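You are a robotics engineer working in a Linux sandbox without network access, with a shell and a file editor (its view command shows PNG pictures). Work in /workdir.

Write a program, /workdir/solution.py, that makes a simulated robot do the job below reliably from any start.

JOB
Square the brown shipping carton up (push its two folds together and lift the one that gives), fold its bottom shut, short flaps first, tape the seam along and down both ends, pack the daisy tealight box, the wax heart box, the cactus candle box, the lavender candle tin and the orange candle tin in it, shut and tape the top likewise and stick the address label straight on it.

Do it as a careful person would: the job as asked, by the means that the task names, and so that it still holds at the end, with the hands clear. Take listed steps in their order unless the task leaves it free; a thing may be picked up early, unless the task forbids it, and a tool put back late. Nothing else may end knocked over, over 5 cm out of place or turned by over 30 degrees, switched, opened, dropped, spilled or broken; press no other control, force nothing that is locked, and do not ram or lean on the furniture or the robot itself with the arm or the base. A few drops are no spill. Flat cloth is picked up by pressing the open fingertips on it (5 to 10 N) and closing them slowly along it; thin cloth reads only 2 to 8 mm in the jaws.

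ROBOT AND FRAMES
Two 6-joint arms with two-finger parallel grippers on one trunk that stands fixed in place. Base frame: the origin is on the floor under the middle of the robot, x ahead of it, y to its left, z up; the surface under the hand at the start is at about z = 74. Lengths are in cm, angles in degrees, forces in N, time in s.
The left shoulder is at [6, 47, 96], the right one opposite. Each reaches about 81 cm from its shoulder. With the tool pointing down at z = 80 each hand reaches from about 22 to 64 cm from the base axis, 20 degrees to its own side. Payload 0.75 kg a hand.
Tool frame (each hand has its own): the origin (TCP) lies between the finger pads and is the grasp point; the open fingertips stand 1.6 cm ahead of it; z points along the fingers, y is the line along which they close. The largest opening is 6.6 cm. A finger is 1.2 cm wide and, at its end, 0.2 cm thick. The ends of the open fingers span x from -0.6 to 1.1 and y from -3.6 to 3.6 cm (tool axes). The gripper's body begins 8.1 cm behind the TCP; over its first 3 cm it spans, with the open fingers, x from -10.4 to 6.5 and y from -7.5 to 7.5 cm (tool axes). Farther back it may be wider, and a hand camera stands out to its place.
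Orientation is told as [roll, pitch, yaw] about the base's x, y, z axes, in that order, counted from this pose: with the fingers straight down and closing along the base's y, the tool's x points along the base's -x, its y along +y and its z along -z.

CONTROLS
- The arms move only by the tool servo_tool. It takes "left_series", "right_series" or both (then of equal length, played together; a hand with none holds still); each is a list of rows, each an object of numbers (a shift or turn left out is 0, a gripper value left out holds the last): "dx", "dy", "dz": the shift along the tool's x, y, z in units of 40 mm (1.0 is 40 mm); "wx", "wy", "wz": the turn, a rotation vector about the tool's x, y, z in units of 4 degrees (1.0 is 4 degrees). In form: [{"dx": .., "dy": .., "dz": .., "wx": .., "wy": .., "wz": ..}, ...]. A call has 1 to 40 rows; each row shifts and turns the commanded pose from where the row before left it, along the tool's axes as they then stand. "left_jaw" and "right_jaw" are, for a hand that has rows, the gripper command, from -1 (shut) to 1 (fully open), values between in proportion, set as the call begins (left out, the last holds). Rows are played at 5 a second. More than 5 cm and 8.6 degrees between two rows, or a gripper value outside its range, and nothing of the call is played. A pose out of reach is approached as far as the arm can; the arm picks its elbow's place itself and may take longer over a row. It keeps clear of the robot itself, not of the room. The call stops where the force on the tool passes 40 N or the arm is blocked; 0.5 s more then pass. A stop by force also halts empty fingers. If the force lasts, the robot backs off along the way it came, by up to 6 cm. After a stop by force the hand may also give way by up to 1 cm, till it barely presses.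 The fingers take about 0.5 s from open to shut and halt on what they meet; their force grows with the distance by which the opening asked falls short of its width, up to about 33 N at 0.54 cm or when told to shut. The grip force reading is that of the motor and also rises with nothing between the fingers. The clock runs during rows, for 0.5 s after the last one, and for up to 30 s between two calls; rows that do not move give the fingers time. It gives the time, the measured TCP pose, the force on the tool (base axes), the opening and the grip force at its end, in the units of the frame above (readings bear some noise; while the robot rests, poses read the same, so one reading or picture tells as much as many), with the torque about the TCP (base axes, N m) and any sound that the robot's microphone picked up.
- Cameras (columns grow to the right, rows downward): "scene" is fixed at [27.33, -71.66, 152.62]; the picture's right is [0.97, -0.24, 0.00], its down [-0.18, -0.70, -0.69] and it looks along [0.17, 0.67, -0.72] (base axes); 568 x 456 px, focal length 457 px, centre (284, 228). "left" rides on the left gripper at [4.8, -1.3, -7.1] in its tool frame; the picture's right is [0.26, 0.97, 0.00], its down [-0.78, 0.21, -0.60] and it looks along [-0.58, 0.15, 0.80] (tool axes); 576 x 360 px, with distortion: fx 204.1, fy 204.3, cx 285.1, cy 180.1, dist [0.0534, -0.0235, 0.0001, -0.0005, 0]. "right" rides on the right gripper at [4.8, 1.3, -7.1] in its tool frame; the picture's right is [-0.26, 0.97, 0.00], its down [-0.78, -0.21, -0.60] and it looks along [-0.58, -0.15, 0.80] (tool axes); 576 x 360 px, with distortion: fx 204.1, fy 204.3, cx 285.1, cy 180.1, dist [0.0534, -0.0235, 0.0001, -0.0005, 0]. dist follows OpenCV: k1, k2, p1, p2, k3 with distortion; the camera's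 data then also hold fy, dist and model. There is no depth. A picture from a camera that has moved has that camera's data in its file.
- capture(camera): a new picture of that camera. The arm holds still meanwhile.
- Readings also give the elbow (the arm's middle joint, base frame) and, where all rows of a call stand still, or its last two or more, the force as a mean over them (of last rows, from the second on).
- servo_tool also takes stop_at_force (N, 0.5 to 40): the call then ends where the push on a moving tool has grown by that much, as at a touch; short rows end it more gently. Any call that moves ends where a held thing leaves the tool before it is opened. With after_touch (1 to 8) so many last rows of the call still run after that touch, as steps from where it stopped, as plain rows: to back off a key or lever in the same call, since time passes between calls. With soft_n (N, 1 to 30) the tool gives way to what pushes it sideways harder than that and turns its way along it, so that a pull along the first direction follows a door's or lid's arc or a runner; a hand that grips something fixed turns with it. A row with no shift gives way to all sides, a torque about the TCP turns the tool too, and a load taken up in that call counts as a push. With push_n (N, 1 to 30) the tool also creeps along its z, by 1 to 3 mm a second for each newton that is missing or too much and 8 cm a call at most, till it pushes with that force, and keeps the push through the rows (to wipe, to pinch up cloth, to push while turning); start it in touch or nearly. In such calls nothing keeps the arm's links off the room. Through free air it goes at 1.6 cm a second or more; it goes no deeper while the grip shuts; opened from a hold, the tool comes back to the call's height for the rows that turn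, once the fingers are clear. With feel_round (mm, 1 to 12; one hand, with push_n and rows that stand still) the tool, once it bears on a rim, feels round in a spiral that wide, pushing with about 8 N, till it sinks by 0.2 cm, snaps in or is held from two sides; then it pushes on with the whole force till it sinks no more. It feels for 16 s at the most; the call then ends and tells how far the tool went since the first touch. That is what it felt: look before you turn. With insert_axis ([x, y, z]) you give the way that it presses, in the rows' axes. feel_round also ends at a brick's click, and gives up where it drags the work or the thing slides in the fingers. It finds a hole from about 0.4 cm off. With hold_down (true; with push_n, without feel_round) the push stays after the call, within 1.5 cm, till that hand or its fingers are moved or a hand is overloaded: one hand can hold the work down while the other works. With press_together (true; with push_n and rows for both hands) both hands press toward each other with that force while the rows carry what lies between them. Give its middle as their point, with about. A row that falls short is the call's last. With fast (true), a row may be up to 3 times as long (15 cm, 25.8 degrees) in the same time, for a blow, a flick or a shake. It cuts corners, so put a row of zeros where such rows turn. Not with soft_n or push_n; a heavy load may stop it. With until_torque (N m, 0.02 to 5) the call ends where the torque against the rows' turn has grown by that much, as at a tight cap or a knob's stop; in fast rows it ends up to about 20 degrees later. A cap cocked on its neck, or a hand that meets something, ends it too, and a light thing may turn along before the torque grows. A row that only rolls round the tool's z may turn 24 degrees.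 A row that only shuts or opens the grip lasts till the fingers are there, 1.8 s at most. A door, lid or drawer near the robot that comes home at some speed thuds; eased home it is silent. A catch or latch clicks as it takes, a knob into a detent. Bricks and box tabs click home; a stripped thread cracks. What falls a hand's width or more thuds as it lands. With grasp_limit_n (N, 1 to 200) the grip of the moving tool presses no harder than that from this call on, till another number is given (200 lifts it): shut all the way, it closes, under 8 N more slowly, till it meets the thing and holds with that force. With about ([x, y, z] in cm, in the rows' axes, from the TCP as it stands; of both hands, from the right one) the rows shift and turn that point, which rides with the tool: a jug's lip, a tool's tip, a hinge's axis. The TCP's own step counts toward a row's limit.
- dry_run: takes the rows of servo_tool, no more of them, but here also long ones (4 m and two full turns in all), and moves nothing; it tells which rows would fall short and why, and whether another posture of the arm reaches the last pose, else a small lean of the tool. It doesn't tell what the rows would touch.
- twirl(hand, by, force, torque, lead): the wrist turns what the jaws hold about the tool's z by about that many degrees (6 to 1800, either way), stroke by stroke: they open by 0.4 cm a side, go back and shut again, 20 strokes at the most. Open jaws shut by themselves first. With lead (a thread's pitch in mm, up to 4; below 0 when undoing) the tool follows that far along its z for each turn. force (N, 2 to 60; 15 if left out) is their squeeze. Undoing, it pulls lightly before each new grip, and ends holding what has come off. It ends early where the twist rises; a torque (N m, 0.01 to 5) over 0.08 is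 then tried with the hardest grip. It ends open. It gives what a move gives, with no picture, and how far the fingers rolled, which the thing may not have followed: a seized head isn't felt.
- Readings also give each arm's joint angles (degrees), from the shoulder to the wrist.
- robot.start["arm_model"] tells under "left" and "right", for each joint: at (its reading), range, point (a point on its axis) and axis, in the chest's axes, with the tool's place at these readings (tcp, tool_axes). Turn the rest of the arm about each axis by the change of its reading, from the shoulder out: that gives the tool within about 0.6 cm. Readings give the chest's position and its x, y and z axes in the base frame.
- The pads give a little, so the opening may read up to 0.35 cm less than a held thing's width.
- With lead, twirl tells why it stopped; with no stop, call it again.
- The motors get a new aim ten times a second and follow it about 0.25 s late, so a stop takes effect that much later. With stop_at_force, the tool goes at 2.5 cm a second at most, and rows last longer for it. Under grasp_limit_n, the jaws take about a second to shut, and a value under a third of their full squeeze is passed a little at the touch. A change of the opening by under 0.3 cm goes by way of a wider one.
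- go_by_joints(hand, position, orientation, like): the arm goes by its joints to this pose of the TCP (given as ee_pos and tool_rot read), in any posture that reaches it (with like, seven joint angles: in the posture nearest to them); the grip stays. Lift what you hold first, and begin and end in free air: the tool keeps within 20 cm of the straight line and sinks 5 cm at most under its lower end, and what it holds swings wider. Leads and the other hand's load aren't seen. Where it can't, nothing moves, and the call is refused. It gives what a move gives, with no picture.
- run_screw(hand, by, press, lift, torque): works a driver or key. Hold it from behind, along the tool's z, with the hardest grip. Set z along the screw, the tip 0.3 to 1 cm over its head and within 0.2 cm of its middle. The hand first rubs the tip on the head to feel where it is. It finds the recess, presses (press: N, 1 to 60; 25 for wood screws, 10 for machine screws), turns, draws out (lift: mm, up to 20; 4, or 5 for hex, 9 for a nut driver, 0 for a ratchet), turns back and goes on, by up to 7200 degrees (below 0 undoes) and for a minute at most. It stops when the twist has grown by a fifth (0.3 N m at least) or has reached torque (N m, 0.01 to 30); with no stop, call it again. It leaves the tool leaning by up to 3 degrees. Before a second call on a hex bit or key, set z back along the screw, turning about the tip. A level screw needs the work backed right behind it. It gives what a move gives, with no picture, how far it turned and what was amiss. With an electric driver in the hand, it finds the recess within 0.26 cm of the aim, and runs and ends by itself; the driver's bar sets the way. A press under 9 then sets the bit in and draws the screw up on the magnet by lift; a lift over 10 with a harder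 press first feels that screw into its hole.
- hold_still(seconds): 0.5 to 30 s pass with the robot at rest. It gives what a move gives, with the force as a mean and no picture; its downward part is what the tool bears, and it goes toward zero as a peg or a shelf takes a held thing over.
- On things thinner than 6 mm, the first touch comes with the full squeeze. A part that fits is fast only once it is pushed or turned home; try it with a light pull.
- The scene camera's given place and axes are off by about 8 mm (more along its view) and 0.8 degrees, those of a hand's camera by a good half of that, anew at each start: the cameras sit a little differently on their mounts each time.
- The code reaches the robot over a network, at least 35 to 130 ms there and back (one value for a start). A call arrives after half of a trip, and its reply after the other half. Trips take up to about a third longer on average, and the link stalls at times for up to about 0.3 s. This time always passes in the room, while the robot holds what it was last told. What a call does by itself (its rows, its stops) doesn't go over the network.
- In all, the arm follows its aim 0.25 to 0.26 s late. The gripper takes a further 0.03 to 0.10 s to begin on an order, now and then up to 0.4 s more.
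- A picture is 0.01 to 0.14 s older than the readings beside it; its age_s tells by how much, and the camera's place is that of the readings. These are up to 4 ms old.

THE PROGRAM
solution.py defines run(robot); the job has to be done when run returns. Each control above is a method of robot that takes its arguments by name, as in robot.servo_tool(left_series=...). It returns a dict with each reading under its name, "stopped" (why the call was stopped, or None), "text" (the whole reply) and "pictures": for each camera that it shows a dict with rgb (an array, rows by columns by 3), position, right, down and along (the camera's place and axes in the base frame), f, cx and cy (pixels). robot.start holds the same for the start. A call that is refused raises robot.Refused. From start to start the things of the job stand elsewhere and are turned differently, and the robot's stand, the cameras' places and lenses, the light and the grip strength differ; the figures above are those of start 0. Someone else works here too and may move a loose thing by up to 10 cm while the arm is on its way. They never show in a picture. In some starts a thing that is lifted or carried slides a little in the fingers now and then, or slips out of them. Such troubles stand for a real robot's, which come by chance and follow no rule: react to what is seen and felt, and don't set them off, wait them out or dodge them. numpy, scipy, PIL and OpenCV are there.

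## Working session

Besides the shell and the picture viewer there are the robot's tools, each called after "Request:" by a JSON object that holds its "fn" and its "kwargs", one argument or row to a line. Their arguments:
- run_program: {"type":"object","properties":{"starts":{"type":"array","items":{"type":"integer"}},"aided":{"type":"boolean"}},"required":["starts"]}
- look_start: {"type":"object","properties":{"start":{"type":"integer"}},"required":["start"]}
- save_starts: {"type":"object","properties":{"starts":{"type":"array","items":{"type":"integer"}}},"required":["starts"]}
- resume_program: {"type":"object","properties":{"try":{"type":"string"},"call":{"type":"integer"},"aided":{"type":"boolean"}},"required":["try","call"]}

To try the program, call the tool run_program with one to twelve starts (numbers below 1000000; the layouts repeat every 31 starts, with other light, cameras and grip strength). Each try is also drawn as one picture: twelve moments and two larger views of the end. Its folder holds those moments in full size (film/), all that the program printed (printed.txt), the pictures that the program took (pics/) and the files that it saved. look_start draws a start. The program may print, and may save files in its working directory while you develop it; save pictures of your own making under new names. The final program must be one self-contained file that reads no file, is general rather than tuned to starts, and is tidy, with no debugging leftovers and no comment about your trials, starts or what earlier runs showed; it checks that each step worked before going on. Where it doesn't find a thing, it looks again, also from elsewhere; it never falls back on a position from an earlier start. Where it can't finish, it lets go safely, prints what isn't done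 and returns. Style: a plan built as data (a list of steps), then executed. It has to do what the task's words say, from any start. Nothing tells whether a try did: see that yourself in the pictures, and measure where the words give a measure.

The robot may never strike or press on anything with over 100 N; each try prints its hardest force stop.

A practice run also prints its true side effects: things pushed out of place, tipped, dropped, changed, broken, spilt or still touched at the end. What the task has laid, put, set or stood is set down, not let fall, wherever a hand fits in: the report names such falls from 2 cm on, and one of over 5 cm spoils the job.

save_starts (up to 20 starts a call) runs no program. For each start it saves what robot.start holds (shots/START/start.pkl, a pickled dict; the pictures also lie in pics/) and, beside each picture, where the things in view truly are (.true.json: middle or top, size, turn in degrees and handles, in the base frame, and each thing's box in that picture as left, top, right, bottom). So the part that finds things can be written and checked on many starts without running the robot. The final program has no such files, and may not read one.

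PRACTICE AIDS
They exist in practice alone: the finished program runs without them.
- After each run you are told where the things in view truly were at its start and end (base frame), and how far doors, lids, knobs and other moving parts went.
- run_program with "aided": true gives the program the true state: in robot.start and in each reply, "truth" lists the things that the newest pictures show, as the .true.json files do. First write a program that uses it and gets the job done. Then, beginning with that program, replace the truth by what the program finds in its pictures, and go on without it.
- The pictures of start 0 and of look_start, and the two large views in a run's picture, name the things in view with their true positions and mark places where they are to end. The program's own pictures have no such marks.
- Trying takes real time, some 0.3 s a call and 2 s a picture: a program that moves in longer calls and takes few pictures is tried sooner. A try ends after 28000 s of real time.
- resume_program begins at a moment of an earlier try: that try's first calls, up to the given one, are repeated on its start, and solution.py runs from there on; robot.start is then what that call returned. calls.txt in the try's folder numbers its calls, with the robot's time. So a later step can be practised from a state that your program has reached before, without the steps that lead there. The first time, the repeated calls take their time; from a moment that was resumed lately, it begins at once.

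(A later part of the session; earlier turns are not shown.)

```bash
cd /workdir && ls && wc -l src/*.py dev/*
```

```text
dev
pics
runs
shots
solution.py
src
start0
tmp
   141 src/a_geometry.py
   124 src/b_arm.py
   271 src/c_motion.py
   155 src/d_things.py
   238 src/e_vision.py
   189 src/f_job.py
   362 src/g_carton.py
   178 src/h_tape.py
   267 src/i_goods.py
   119 src/j_plan.py
     4 dev/b
    62 dev/cal1.py
    27 dev/cal2.py
    16 dev/cal3.py
     8 dev/calls.py
    41 dev/camu.py
   146 dev/core.py
   162 dev/core2.py
    25 dev/e1.py
    15 dev/e10.py
     7 dev/e11.py
    13 dev/e12.py
    33 dev/e13.py
    29 dev/e2.py
    28 dev/e3.py
    35 dev/e4.py
    19 dev/e5.py
    22 dev/e6.py
    15 dev/e7.py
    17 dev/e8.py
     6 dev/e9.py
    10 dev/ed.py
    11 dev/gunrec.py
    93 dev/harness.py
    60 dev/harness_old.py
     2 dev/last
     4 dev/lg
    67 dev/lib0.py
     3 dev/mk
    15 dev/mock.py
    12 dev/mock2.py
    53 dev/mock3.py
    15 dev/mont.py
    29 dev/rr.py
    26 dev/steps.py
     3 dev/tr
    25 dev/x1.py
    10 dev/x2.py
     8 dev/x3.py
     5 dev/x4.py
    14 dev/x5.py
  3239 total
```

```bash
cd /workdir && cat src/a_geometry.py src/b_arm.py
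```

```text
"""Erect a flat shipping carton, tape its bottom, pack five goods, tape the top and stick the label on.

Lengths are in cm, angles in degrees, forces in N and torques in N m. PLAN, at the end of the file, lists the steps.
"""
import copy
import functools
import itertools
from dataclasses import dataclass, field, replace

import cv2
import numpy as np
from scipy.ndimage import map_coordinates
from scipy.spatial.distance import cdist
from scipy.spatial.transform import Rotation


class Trouble(Exception):
    """A step did not work out."""


# ---------------------------------------------------------------------------------------------------------------------
# Geometry
# ---------------------------------------------------------------------------------------------------------------------

X, Y, Z = np.eye(3)
SIDES = (1, -1)
TABLE = 74.0


def vec(*values):
    return np.array(values, float)


def unit(a):
    return a / np.linalg.norm(a, axis=-1, keepdims=True)


def sin(degrees):
    return np.sin(np.radians(degrees))


def cos(degrees):
    return np.cos(np.radians(degrees))


def atan2(y, x):
    return np.degrees(np.arctan2(y, x))


def wrap(degrees, period=360):
    return (degrees + period / 2) % period - period / 2


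def turn(axis, degrees):
    """The rotation about an axis; a stack of rotations for an array of angles."""
    x, y, z = axis / np.sqrt(axis @ axis)
    skew = np.array([[0, -z, y], [z, 0, -x], [-y, x, 0]])
    angle = np.asarray(degrees, float)[..., None, None]
    return np.eye(3) + sin(angle) * skew + (1 - cos(angle)) * (skew @ skew)


def from_rotvec(degrees):
    return Rotation.from_rotvec(np.radians(degrees)).as_matrix()


def to_rotvec(axes):
    return np.degrees(Rotation.from_matrix(axes).as_rotvec())


def angle_between(a, b):
    """The angle of the turn between two sets of axes, or stacks of them."""
    return np.degrees(np.arccos(np.clip(((a * b).sum((-1, -2)) - 1) / 2, -1, 1)))


def axes_along(z, y):
    """Axes with the given z and a y as near as can be to the given one."""
    z = unit(z)
    y = unit(y - z * (z @ y))
    return np.c_[np.cross(y, z), y, z]


class Pose:
    """A place p and axes R. Poses compose with @; called with points, a pose carries them out of its own frame."""

    def __init__(self, p=(0, 0, 0), R=np.eye(3)):
        self.p, self.R = np.array(p, float), np.array(R, float)

    def __matmul__(self, other):
        return Pose(self(other.p), self.R @ other.R)

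    def __call__(self, *points):
        return self.p + np.asarray(points[0] if len(points) == 1 else points, float) @ self.R.T

    def local(self, points):
        return (points - self.p) @ self.R

    def inverse(self):
        return Pose(-self.p @ self.R, self.R.T)

    def shifted(self, by):
        return Pose(self.p + by, self.R)

    def toward(self, other, share):
        return Pose(self.p + share * (other.p - self.p), self.R @ from_rotvec(share * to_rotvec(self.R.T @ other.R)))

    @property
    def yaw(self):
        return atan2(self.R[1, 0], self.R[0, 0])


def level(x, y, z, yaw):
    return Pose((x, y, z), turn(Z, yaw))


@dataclass(eq=False)
class Block:
    """A box-shaped obstacle."""
    pose: Pose
    half: tuple

    def distance(self, points):
        beyond = np.abs(self.pose.local(points)) - self.half
        outside = np.maximum(beyond, 0)
        inside = np.minimum(np.maximum(np.maximum(beyond[..., 0], beyond[..., 1]), beyond[..., 2]), 0)
        return np.sqrt(np.einsum("...i,...i", outside, outside)) + inside

    def pierced(self, eye, points, until=np.inf):
        """Whether the lines of sight from an eye through points meet the block, within a share of the way to them."""
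        origin, rays = self.pose.local(eye), (points - eye) @ self.pose.R + 1e-9
        middle, half = -origin / rays, np.abs(self.half / rays)
        return np.maximum((middle - half).max(-1), 0) < np.minimum((middle + half).min(-1), until)


def placed(blocks, pose):
    return [Block(pose @ block.pose, block.half) for block in blocks]


def lattice(*ticks):
    return np.stack(np.meshgrid(*ticks, indexing="ij"), -1).reshape(-1, len(ticks)).astype(float)


# ---------------------------------------------------------------------------------------------------------------------
# The arms: kinematics, hull, softness
# ---------------------------------------------------------------------------------------------------------------------

UPPER_ARM, FOREARM, HAND, ELBOW_KINK = 30.59, 30.0, 20.0, 11.3
REACH = 59.8
JOINT_LOW, JOINT_HIGH = vec(-80, -60, 20, -168, -100, -168), vec(120, 69, 172, 168, 122, 168)
STIFFNESS = vec(2.0, 2.7, 4.5, 1.3, 1.0, 0.3)  # N m per degree
FINGERTIP, WIDE, SHUT = 1.6, 6.6, 0.3
POINTING_DOWN = np.diag([-1.0, 1.0, -1.0])


def fingertip_at(point, axes, x=0.25, y=0.0):
    """The tool pose that puts a place on the line of the fingertips at a point."""
    return Pose(point - axes @ vec(x, y, FINGERTIP), axes)


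class Arm:
    """One arm. Joint angles and poses are true ones: readings plus the errors that calibration has found."""

    def __init__(self, name):
        self.name = name
        self.sign = 1 if name == "right" else -1
        self.zero_error = np.zeros(6)
        self.base_error = np.zeros(3)
        self.q = np.zeros(6)          # where the joints are meant to be
        self.give = np.zeros(6)       # how far beyond that they are commanded, in order to press
        self.rubbing = np.zeros(6)    # which way each joint's friction is loaded, from -1 to 1
        self.command = Pose()         # the pose that the robot was last told, in its own reckoning
        self.opening = WIDE
        self.load = np.zeros((0, 4))  # balls (x, y, z, radius) that cover the held thing, in the tool frame

    @property
    def shoulder(self):
        return vec(6, -47 * self.sign, 96) + self.base_error

    def links(self, q):
        """Elbow, wrist and tool axes for joint angles, or for a stack of them."""
        waist = turn(Z, self.sign * q[..., 0])
        elbow = self.shoulder + UPPER_ARM * (waist @ turn(Y, q[..., 1] + ELBOW_KINK))[..., 2]
        forearm = waist @ turn(Y, q[..., 1] + q[..., 2])
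        tool = forearm @ turn(Z, self.sign * q[..., 3]) @ turn(Y, q[..., 4]) @ turn(Z, self.sign * q[..., 5])
        return elbow, elbow + FOREARM * forearm[..., 2], tool

    def pose_at(self, q):
        _, wrist, tool = self.links(q)
        return Pose(wrist + HAND * tool[:, 2], tool)

    @property
    def pose(self):
        return self.pose_at(self.q)

    def solve(self, p, R):
        """Joint angles, with the wrist bent downward, and the shoulder-to-wrist distance for stacks of tool poses."""
        wrist = p - HAND * R[..., 2] - self.shoulder
        stretch = np.linalg.norm(wrist, axis=-1)
        heading = atan2(wrist[..., 1], wrist[..., 0])
        bend = np.degrees(np.arccos(np.clip(
            (stretch ** 2 - UPPER_ARM ** 2 - FOREARM ** 2) / (2 * UPPER_ARM * FOREARM), -1, 1)))
        lean = (atan2(np.hypot(wrist[..., 0], wrist[..., 1]), wrist[..., 2])
                - atan2(FOREARM * sin(bend), UPPER_ARM + FOREARM * cos(bend)))
        rest = np.swapaxes(turn(Z, heading) @ turn(Y, lean + bend), -1, -2) @ R
        return np.stack([self.sign * heading, lean - ELBOW_KINK, bend + ELBOW_KINK,
                         self.sign * atan2(rest[..., 1, 2], rest[..., 0, 2]),
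                         np.degrees(np.arccos(np.clip(rest[..., 2, 2], -1, 1))),
                         self.sign * atan2(rest[..., 2, 1], -rest[..., 2, 0])], -1), stretch

    def joints_for(self, pose, like=None):
        """Joint angles for a pose; with like, in that one of the wrist's two postures which is nearer to these."""
        q, stretch = self.solve(pose.p, pose.R)
        if like is not None:
            flipped = vec(*q[:3], wrap(q[3] + 180), -q[4], wrap(q[5] + 180))
            q = min(q, flipped, key=lambda option: np.abs(option - like).sum())
        if stretch > REACH or (q < JOINT_LOW).any() or (q > JOINT_HIGH).any():
            raise Trouble(f"the {self.name} arm does not reach {pose.p.round(1)} (joints {q.round()})")
        return q

    @staticmethod
    def comfort(q, stretch):
        """How far postures are from the arm's limits and from a straight wrist, on the scale of a clearance."""
        wrist_limit = np.where(np.abs(q[..., 5]) > 125, 100, 120)
        return np.min([(REACH - 0.3 - stretch) * 0.7, (68 - q[..., 1]) / 3, (155 - q[..., 2]) / 6,
                       (150 - np.abs(q[..., 3])) / 8, (q[..., 4] - 10) / 8, (wrist_limit - q[..., 4]) / 5,
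                       (165 - np.abs(q[..., 5])) / 8], 0)

    def give_for(self, q, force, moment):
        """How far beyond q the joints must be commanded for the tool to exert a force and a moment."""
        _, wrist, tool = self.links(q + np.r_[np.zeros((1, 6)), np.eye(6) * 0.01])
        places = (wrist + HAND * tool[..., 2]) / 100
        work = (places[1:] - places[0]) @ force + np.radians(to_rotvec(tool[1:] @ tool[0].T)) @ moment
        return work / np.radians(0.01) / STIFFNESS

    def softness(self, q):
        """By how much the joints sag under the arm's weight, and by how much they stick."""
        elbow, wrist, tool = self.links(q)
        outward = turn(Z, self.sign * q[0])[:, 0]
        weight = (0.079 * (elbow - self.shoulder) + 0.113 * (wrist - self.shoulder) + 0.74 * tool[:, 2]) @ outward
        return vec(0, 0.17 * weight, -0.1, 0, 0.15, 0), vec(0.15, 0.68 + 0.11 * abs(weight), 0.6, 0.3, 0.35, 0.3)

    def command_for(self, q):
        """The pose to tell the robot so that the joints come to rest at q."""
        sag, friction = self.softness(q)
        return self.pose_at(q - self.zero_error - sag + friction * self.rubbing).shifted(-self.base_error)

    def hand_balls(self, opening):
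        """Balls (x, y, z, radius) that cover the hand, in the tool frame."""
        finger = [(0.25, 0.2, 0.9, 0.7), (0.2, 0.5, -1.3, 1.0), (0.1, 0.9, -3.5, 1.5), (-1.2, 1.3, -6, 1.5),
                  (1.2, 1.3, -6, 1.5)]
        fingers = [(x, side * (opening / 2 + y), z, radius) for x, y, z, radius in finger for side in SIDES]
        rail = [(x, y, -9.3, 1.7) for x in (-2, 2) for y in (-6, -3, 0, 3, 6)]
        bracket = [(x, y, z, 1.8) for x, z in ((-8, -12.2), (-10.2, -11.3)) for y in (-1.2, 1.2)]
        rest = [(-5, 0, -12.3, 2.4), (4.9, 1.3 * self.sign, -8.4, 1.8), (0, 0, -13, 3.2), (0, 0, -17, 3.4),
                (0, 0, -20, 3.6)]
        return np.array(fingers + rail + bracket + rest)

    def hull(self, q, balls):
        """Centres and radii of balls that cover the hand and the arm, for a stack of joint angles."""
        elbow, wrist, tool = self.links(q)
        hand = wrist[:, None] + (balls[:, :3] + HAND * Z) @ np.swapaxes(tool, 1, 2)
        shares = np.linspace(0, 1, 7)[1:, None]
        forearm = wrist[:, None] + (elbow - wrist)[:, None] * shares
        return np.concatenate([hand, forearm], 1), np.r_[balls[:, 3], 3, 3, 3, 3.5, 4, 5]
```

```bash
cd /workdir && cat src/c_motion.py
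```

```text
# ---------------------------------------------------------------------------------------------------------------------
# Moving
# ---------------------------------------------------------------------------------------------------------------------

ROWS_PER_SECOND, ROWS_PER_CALL = 5, 40
AMPLE = 1.5  # a gap beyond which more room is of no further use
ATTITUDES = np.array([turn(Z, heading) @ turn(Y, lean) @ turn(Z, roll - heading) @ POINTING_DOWN
                      for lean in range(0, 91, 6)
                      for heading in np.linspace(0, 360, max(1, int(40 * sin(lean))), endpoint=False)
                      for roll in range(0, 360, 15)])


@dataclass
class Press:
    """A waypoint at which the tool is to exert a force and a moment."""
    pose: Pose
    force: np.ndarray = field(default_factory=lambda: np.zeros(3))
    moment: np.ndarray = field(default_factory=lambda: np.zeros(3))


def gap_to(obstacles, centres, radii):
    """The least gap, as far as it matters, between balls and obstacles, for each set of centres."""
    gap = np.full(centres.shape[:-1], 12.0)
    low, high = centres.reshape(-1, 3).min(0), centres.reshape(-1, 3).max(0)
    for block in obstacles:
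        extent = np.abs(block.pose.R) @ block.half + 9
        if (block.pose.p + extent > low).all() and (block.pose.p - extent < high).all():
            gap = np.minimum(gap, block.distance(centres))
    return (gap - radii).min(-1)


def touching(point, normal, axes, opening=0.0):
    """The tool's place, or a stack of places, at which the foremost corner of its fingertips meets a surface."""
    proud = 0.6 * np.abs(axes[..., 0] @ normal) + (opening / 2 + 0.2) * np.abs(axes[..., 1] @ normal)
    return point + proud[..., None] * normal - axes @ vec(0.25, 0, FINGERTIP)


def touch(point, normal, axes, force=0.0):
    """The waypoint at which the fingertips push square on a surface."""
    return Press(Pose(touching(point, normal, axes), axes), -force * normal)


def astride(line, normal, leans=range(-75, 76, 5)):
    """The attitudes that put both fingertips on a line in a surface."""
    return np.array([turn(line, lean) @ axes_along(-normal, side * line) for side in SIDES for lean in leans])


@dataclass
class Stage:
    """A moment of a stroke: the tool poses that would serve, what is in the way, and a cost for each pose."""
    places: np.ndarray
    attitudes: np.ndarray
    obstacles: list
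    cost: np.ndarray = 0.0


def choose_attitudes(arm, stages, opening):
    """One attitude for each stage, with room for the hand, easy postures and little turning; and the least ease."""
    balls = arm.hand_balls(opening)
    balls[:, 3] -= np.clip(1.5 + 0.2 * balls[:, 2], 0, 2) + (balls[:, 2] > 0)
    trail = []
    for stage in stages:
        q, stretch = arm.solve(stage.places, stage.attitudes)
        ease = np.minimum(arm.comfort(q, stretch), AMPLE)
        near = np.flatnonzero(ease > ease.max() - 3)
        q, cost = q[near], np.broadcast_to(stage.cost, len(ease))[near]
        ease = np.minimum(ease[near], gap_to(stage.obstacles, *arm.hull(q, balls)))
        cost = cost + (AMPLE - ease) * (1 + AMPLE - ease) + np.abs(q[:, [3, 5]]).sum(1) / 2000
        kept = np.flatnonzero(cost < cost.min() + 6)
        kept = kept[np.argsort(cost[kept])[:1200]]
        q, ease, cost, attitudes, before = q[kept], ease[kept], cost[kept], stage.attitudes[near[kept]], None
        if trail:
            last_q, _, last_cost, last_attitudes, _ = trail[-1]
            total = (last_cost + 5 * cdist(attitudes.reshape(-1, 9), last_attitudes.reshape(-1, 9), "sqeuclidean")
                     + np.maximum(cdist(q, last_q, "chebyshev") - 50, 0) / 4)
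            before, cost = total.argmin(1), cost + total.min(1)
        trail.append((q, ease, cost, attitudes, before))
    index, chosen, least = np.argmin(trail[-1][2]), [], AMPLE
    for _, ease, _, attitudes, before in reversed(trail):
        chosen.insert(0, attitudes[index])
        least = min(least, ease[index])
        index = None if before is None else before[index]
    return chosen, least


def attitude_at(value, keys, attitudes):
    """The attitude at a value between rising keys."""
    mark = np.interp(value, keys, np.arange(len(keys)))
    return Pose(R=attitudes[int(mark)]).toward(Pose(R=attitudes[int(np.ceil(mark))]), mark % 1).R


class Body:
    """Both arms and the link to the robot."""

    def __init__(self, robot):
        self.robot = robot
        self.reading = robot.start
        self.heard = ""
        self.left, self.right = self.arms = Arm("left"), Arm("right")
        for arm in self.arms:
            arm.q = self.joints(arm)
            droop = arm.q[[1, 2, 4]].sum() - 180
            arm.command = Pose(arm.pose_at(arm.q - droop * vec(0, 0.78, 0.22, 0, 0, 0)).p, POINTING_DOWN)

    def other(self, arm):
        return self.left if arm is self.right else self.right

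    def joints(self, arm):
        return np.delete(self.reading[f"{arm.name}_joint angles"], 2) + arm.zero_error

    def tool(self, arm):
        """Where the tool truly is."""
        return arm.pose_at(self.joints(arm))

    def width(self, arm):
        return self.reading[f"{arm.name}_grip_width"]

    def play(self, tracks, jaws=None, **options):
        """Send each arm along its track, a list of (joint angles, give) with one entry a row."""
        commands = {}
        for arm, track in tracks.items():
            commands[arm] = [arm.command]
            for q, give in track:
                arm.rubbing = np.clip(arm.rubbing + (q - arm.q) / 0.25, -1, 1)
                arm.q, arm.give = q, give
                commands[arm].append(arm.command_for(q + give))
            arm.command = commands[arm][-1]
        steps = {arm: [a.inverse() @ b for a, b in zip(poses, poses[1:])] for arm, poses in commands.items()}
        rows = {arm: [] for arm in tracks}
        for together in zip(*steps.values()):
            parts = 1 + int(max(max(np.linalg.norm(s.p) / 4.9, angle_between(s.R, np.eye(3)) / 8.4) for s in together))
            for arm, step in zip(steps, together):
                poses = [Pose().toward(step, part / parts) for part in range(parts + 1)]
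                for a, b in zip(poses, poses[1:]):
                    row = np.r_[a.local(b.p), to_rotvec(a.R.T @ b.R)] / 4
                    rows[arm].append(dict(zip(("dx", "dy", "dz", "wx", "wy", "wz"), row.tolist())))
        for arm, opening in (jaws or {}).items():
            arm.opening = opening
            options[f"{arm.name}_jaw"] = float(np.clip(2 * opening / WIDE - 1, -1, 1))
        self.heard = ""
        for begin in range(0, max(map(len, rows.values())), ROWS_PER_CALL):
            series = {f"{arm.name}_series": row[begin:begin + ROWS_PER_CALL] for arm, row in rows.items()}
            self.reading = self.robot.servo_tool(**series, **options)
            text = self.reading["text"]
            self.heard += " ".join(line for line in text.split("\n") if line.startswith("heard"))
            if self.reading["stopped"] or "out of reach" in text:
                for arm in tracks:
                    arm.q, arm.give = self.joints(arm), np.zeros(6)
                    arm.rubbing = np.divide(*arm.softness(arm.q)) * bool(self.reading["stopped"])
                    arm.command = arm.command_for(arm.q)
                raise Trouble(f"a move ended early: {self.reading['stopped'] or 'out of reach'}")

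    def anchor(self, arm, drift=0.3):
        """Take the arm, which must hang free, to be meant where it is.

        Of the way by which it has missed its aim, a share is put down to drift of the command, the rest to friction.
        """
        q = self.joints(arm)
        arm.rubbing = np.clip(arm.rubbing + (1 - drift) * (arm.q + arm.give - q) / arm.softness(q)[1], -1.4, 1.4)
        arm.q, arm.give = q, np.zeros(6)
        arm.command = arm.command_for(q)

    def stroke(self, paths, speed=5.0, turn_rate=30.0, dwell=0.0, **options):
        """Move tools in step along straight lines through waypoints, each a Pose or a Press, and dwell at the last."""
        tracks = {arm: [(arm.q, arm.give)] for arm in paths}
        for waypoints in zip(*paths.values()):
            goals = [goal if isinstance(goal, Press) else Press(goal) for goal in waypoints]
            starts = [arm.pose_at(tracks[arm][-1][0]) for arm in paths]
            seconds = max(max(np.linalg.norm(goal.pose.p - start.p) / speed,
                              angle_between(goal.pose.R, start.R) / turn_rate) for goal, start in zip(goals, starts))
            ends = [arm.give_for(arm.joints_for(goal.pose, tracks[arm][-1][0]), goal.force, goal.moment)
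                    for arm, goal in zip(paths, goals)]
            seconds = max(seconds, *(np.abs(end - tracks[arm][-1][1]).max() / 3 for arm, end in zip(paths, ends)))
            shares = np.linspace(0, 1, 2 + int(seconds * ROWS_PER_SECOND))[1:]
            for arm, start, goal, end in zip(paths, starts, goals, ends):
                give = tracks[arm][-1][1]
                for share in shares:
                    q = arm.joints_for(start.toward(goal.pose, share), tracks[arm][-1][0])
                    tracks[arm].append((q, give + share * (end - give)))
        rest = round(dwell * ROWS_PER_SECOND)
        self.play({arm: track[1:] + track[-1:] * rest for arm, track in tracks.items()}, **options)

    def move(self, arm, *waypoints, **options):
        self.stroke({arm: waypoints}, **options)

    def together(self, *moments, **options):
        """Move both tools through moments, each a waypoint for either arm."""
        self.stroke({arm: [moment[arm] for moment in moments] for arm in self.arms}, **options)

    def settle(self, arm, pose, tolerance=0.2, **options):
        """Move to a pose in free air, and make up for what the soft joints leave over."""
        for _ in range(3):
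            self.move(arm, pose, **options)
            self.anchor(arm, 0.8)
            if np.linalg.norm(arm.pose.p - pose.p) < tolerance:
                break

    def lag(self, arm):
        """How far the tool is from where it is meant to be."""
        return self.tool(arm).p - arm.pose.p

    def wait(self, seconds):
        self.reading = self.robot.hold_still(seconds=seconds)

    def set_jaws(self, arm, opening, seconds=0.4, **options):
        self.play({arm: [(arm.q, arm.give)] * round(seconds * ROWS_PER_SECOND)}, {arm: opening}, **options)

    def clearance(self, arm, q, obstacles, opening):
        """The least gap around the arm and its load, the other arm included, for a stack of joint angles."""
        other = self.other(arm)
        centres, radii = arm.hull(q, np.r_[arm.hand_balls(opening), arm.load])
        (theirs,), their_radii = other.hull(other.q[None], np.r_[other.hand_balls(other.opening), other.load])
        apart = (cdist(centres.reshape(-1, 3), theirs) - their_radii).min(1).reshape(centres.shape[:2])
        return np.minimum(gap_to(obstacles, centres, radii), (apart - radii).min(1))

    def ease(self, arm, places, attitudes, obstacles, opening):
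        """For a stack of tool poses, the lesser of comfort and clearance, and the joint angles."""
        q, stretch = arm.solve(places, attitudes)
        ease = arm.comfort(q, stretch)
        usable = ease > 0
        if usable.any():
            ease[usable] = np.minimum(ease[usable], self.clearance(arm, q[usable], obstacles, opening))
        return ease, q

    def route(self, arm, goal, obstacles, opening, room=2.5):
        """Joint angles to pass on the way to goal, found by jiggling two via points until the way is clear."""
        weights = vec(1, 1, 0.8, 0.35, 0.35, 0.25)
        at_start, at_goal = self.clearance(arm, np.array([arm.q, goal]), obstacles, opening)

        def judge(vias):
            nodes = np.array([arm.q, *vias, goal])
            marks = np.r_[0, np.cumsum(np.linalg.norm(np.diff(nodes, axis=0) * weights, axis=1))]
            along = np.linspace(0, marks[-1], int(marks[-1] / 2) + 3)
            q = np.array([np.interp(along, marks, joint) for joint in nodes.T]).T
            needed = np.minimum(room, np.minimum(at_start + 0.15 * along, at_goal + 0.15 * along[::-1]) - 0.1)
            lack = np.maximum(needed - self.clearance(arm, q, obstacles, opening), 0)
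            return marks[-1] + 40 * lack.max() + 3 * lack.sum(), (lack - 0.6 * np.maximum(needed, 0.8)).max(), lack.max()

        chance = np.random.default_rng(0)
        straight = np.array([arm.q + (goal - arm.q) * share for share in (0.25, 0.75)])
        for raised in (0, 15, 30, 45):
            best = straight - raised * vec(0, 1, 0.3, 0, 0, 0)
            verdict = judge(best)
            for attempt in range(400):
                if verdict[2] == 0 and (attempt == 0 or attempt > 100):
                    break
                jiggle = chance.normal(size=(chance.choice([1, 2]), 6)) * chance.choice([2, 5, 12]) / weights ** 0.7
                vias = np.clip(best + jiggle * (chance.random((2, 1)) < 0.75),
                               (-60, -45, 30, -160, 12, -165), (100, 66, 165, 160, 110, 165))
                if (rival := judge(vias)) < verdict:
                    best, verdict = vias, rival
            if verdict[1] <= 0:
                return [*best, goal]
        raise Trouble(f"no clear way for the {arm.name} arm")

    def travel(self, arm, goal, obstacles, opening=None, speed=18.0):
        """Go through free air to a pose or to joint angles."""
        goal = arm.joints_for(goal) if isinstance(goal, Pose) else goal
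        nodes = [arm.q, *self.route(arm, goal, obstacles, arm.opening if opening is None else opening)]
        fine = np.concatenate([np.linspace(a, b, 30) for a, b in zip(nodes, nodes[1:])])
        _, wrist, tool = arm.links(fine)
        seconds = np.max([np.linalg.norm(np.diff(wrist + HAND * tool[..., 2], axis=0), axis=1) / speed,
                          angle_between(tool[1:], tool[:-1]) / 38, np.abs(np.diff(fine, axis=0)).max(1) / 60], 0)
        rows = np.r_[0, np.cumsum(seconds)] * ROWS_PER_SECOND
        pace = np.r_[0.35, 0.7, np.ones(int(rows[-1])), 0.75, 0.5, 0.3, 0.15]
        times = np.cumsum(pace) / pace.sum() * rows[-1]
        track = np.array([np.interp(times, rows, joint) for joint in fine.T]).T
        self.play({arm: [(q, np.zeros(6)) for q in track]}, None if opening is None else {arm: opening})
        self.anchor(arm, 0.2)
```

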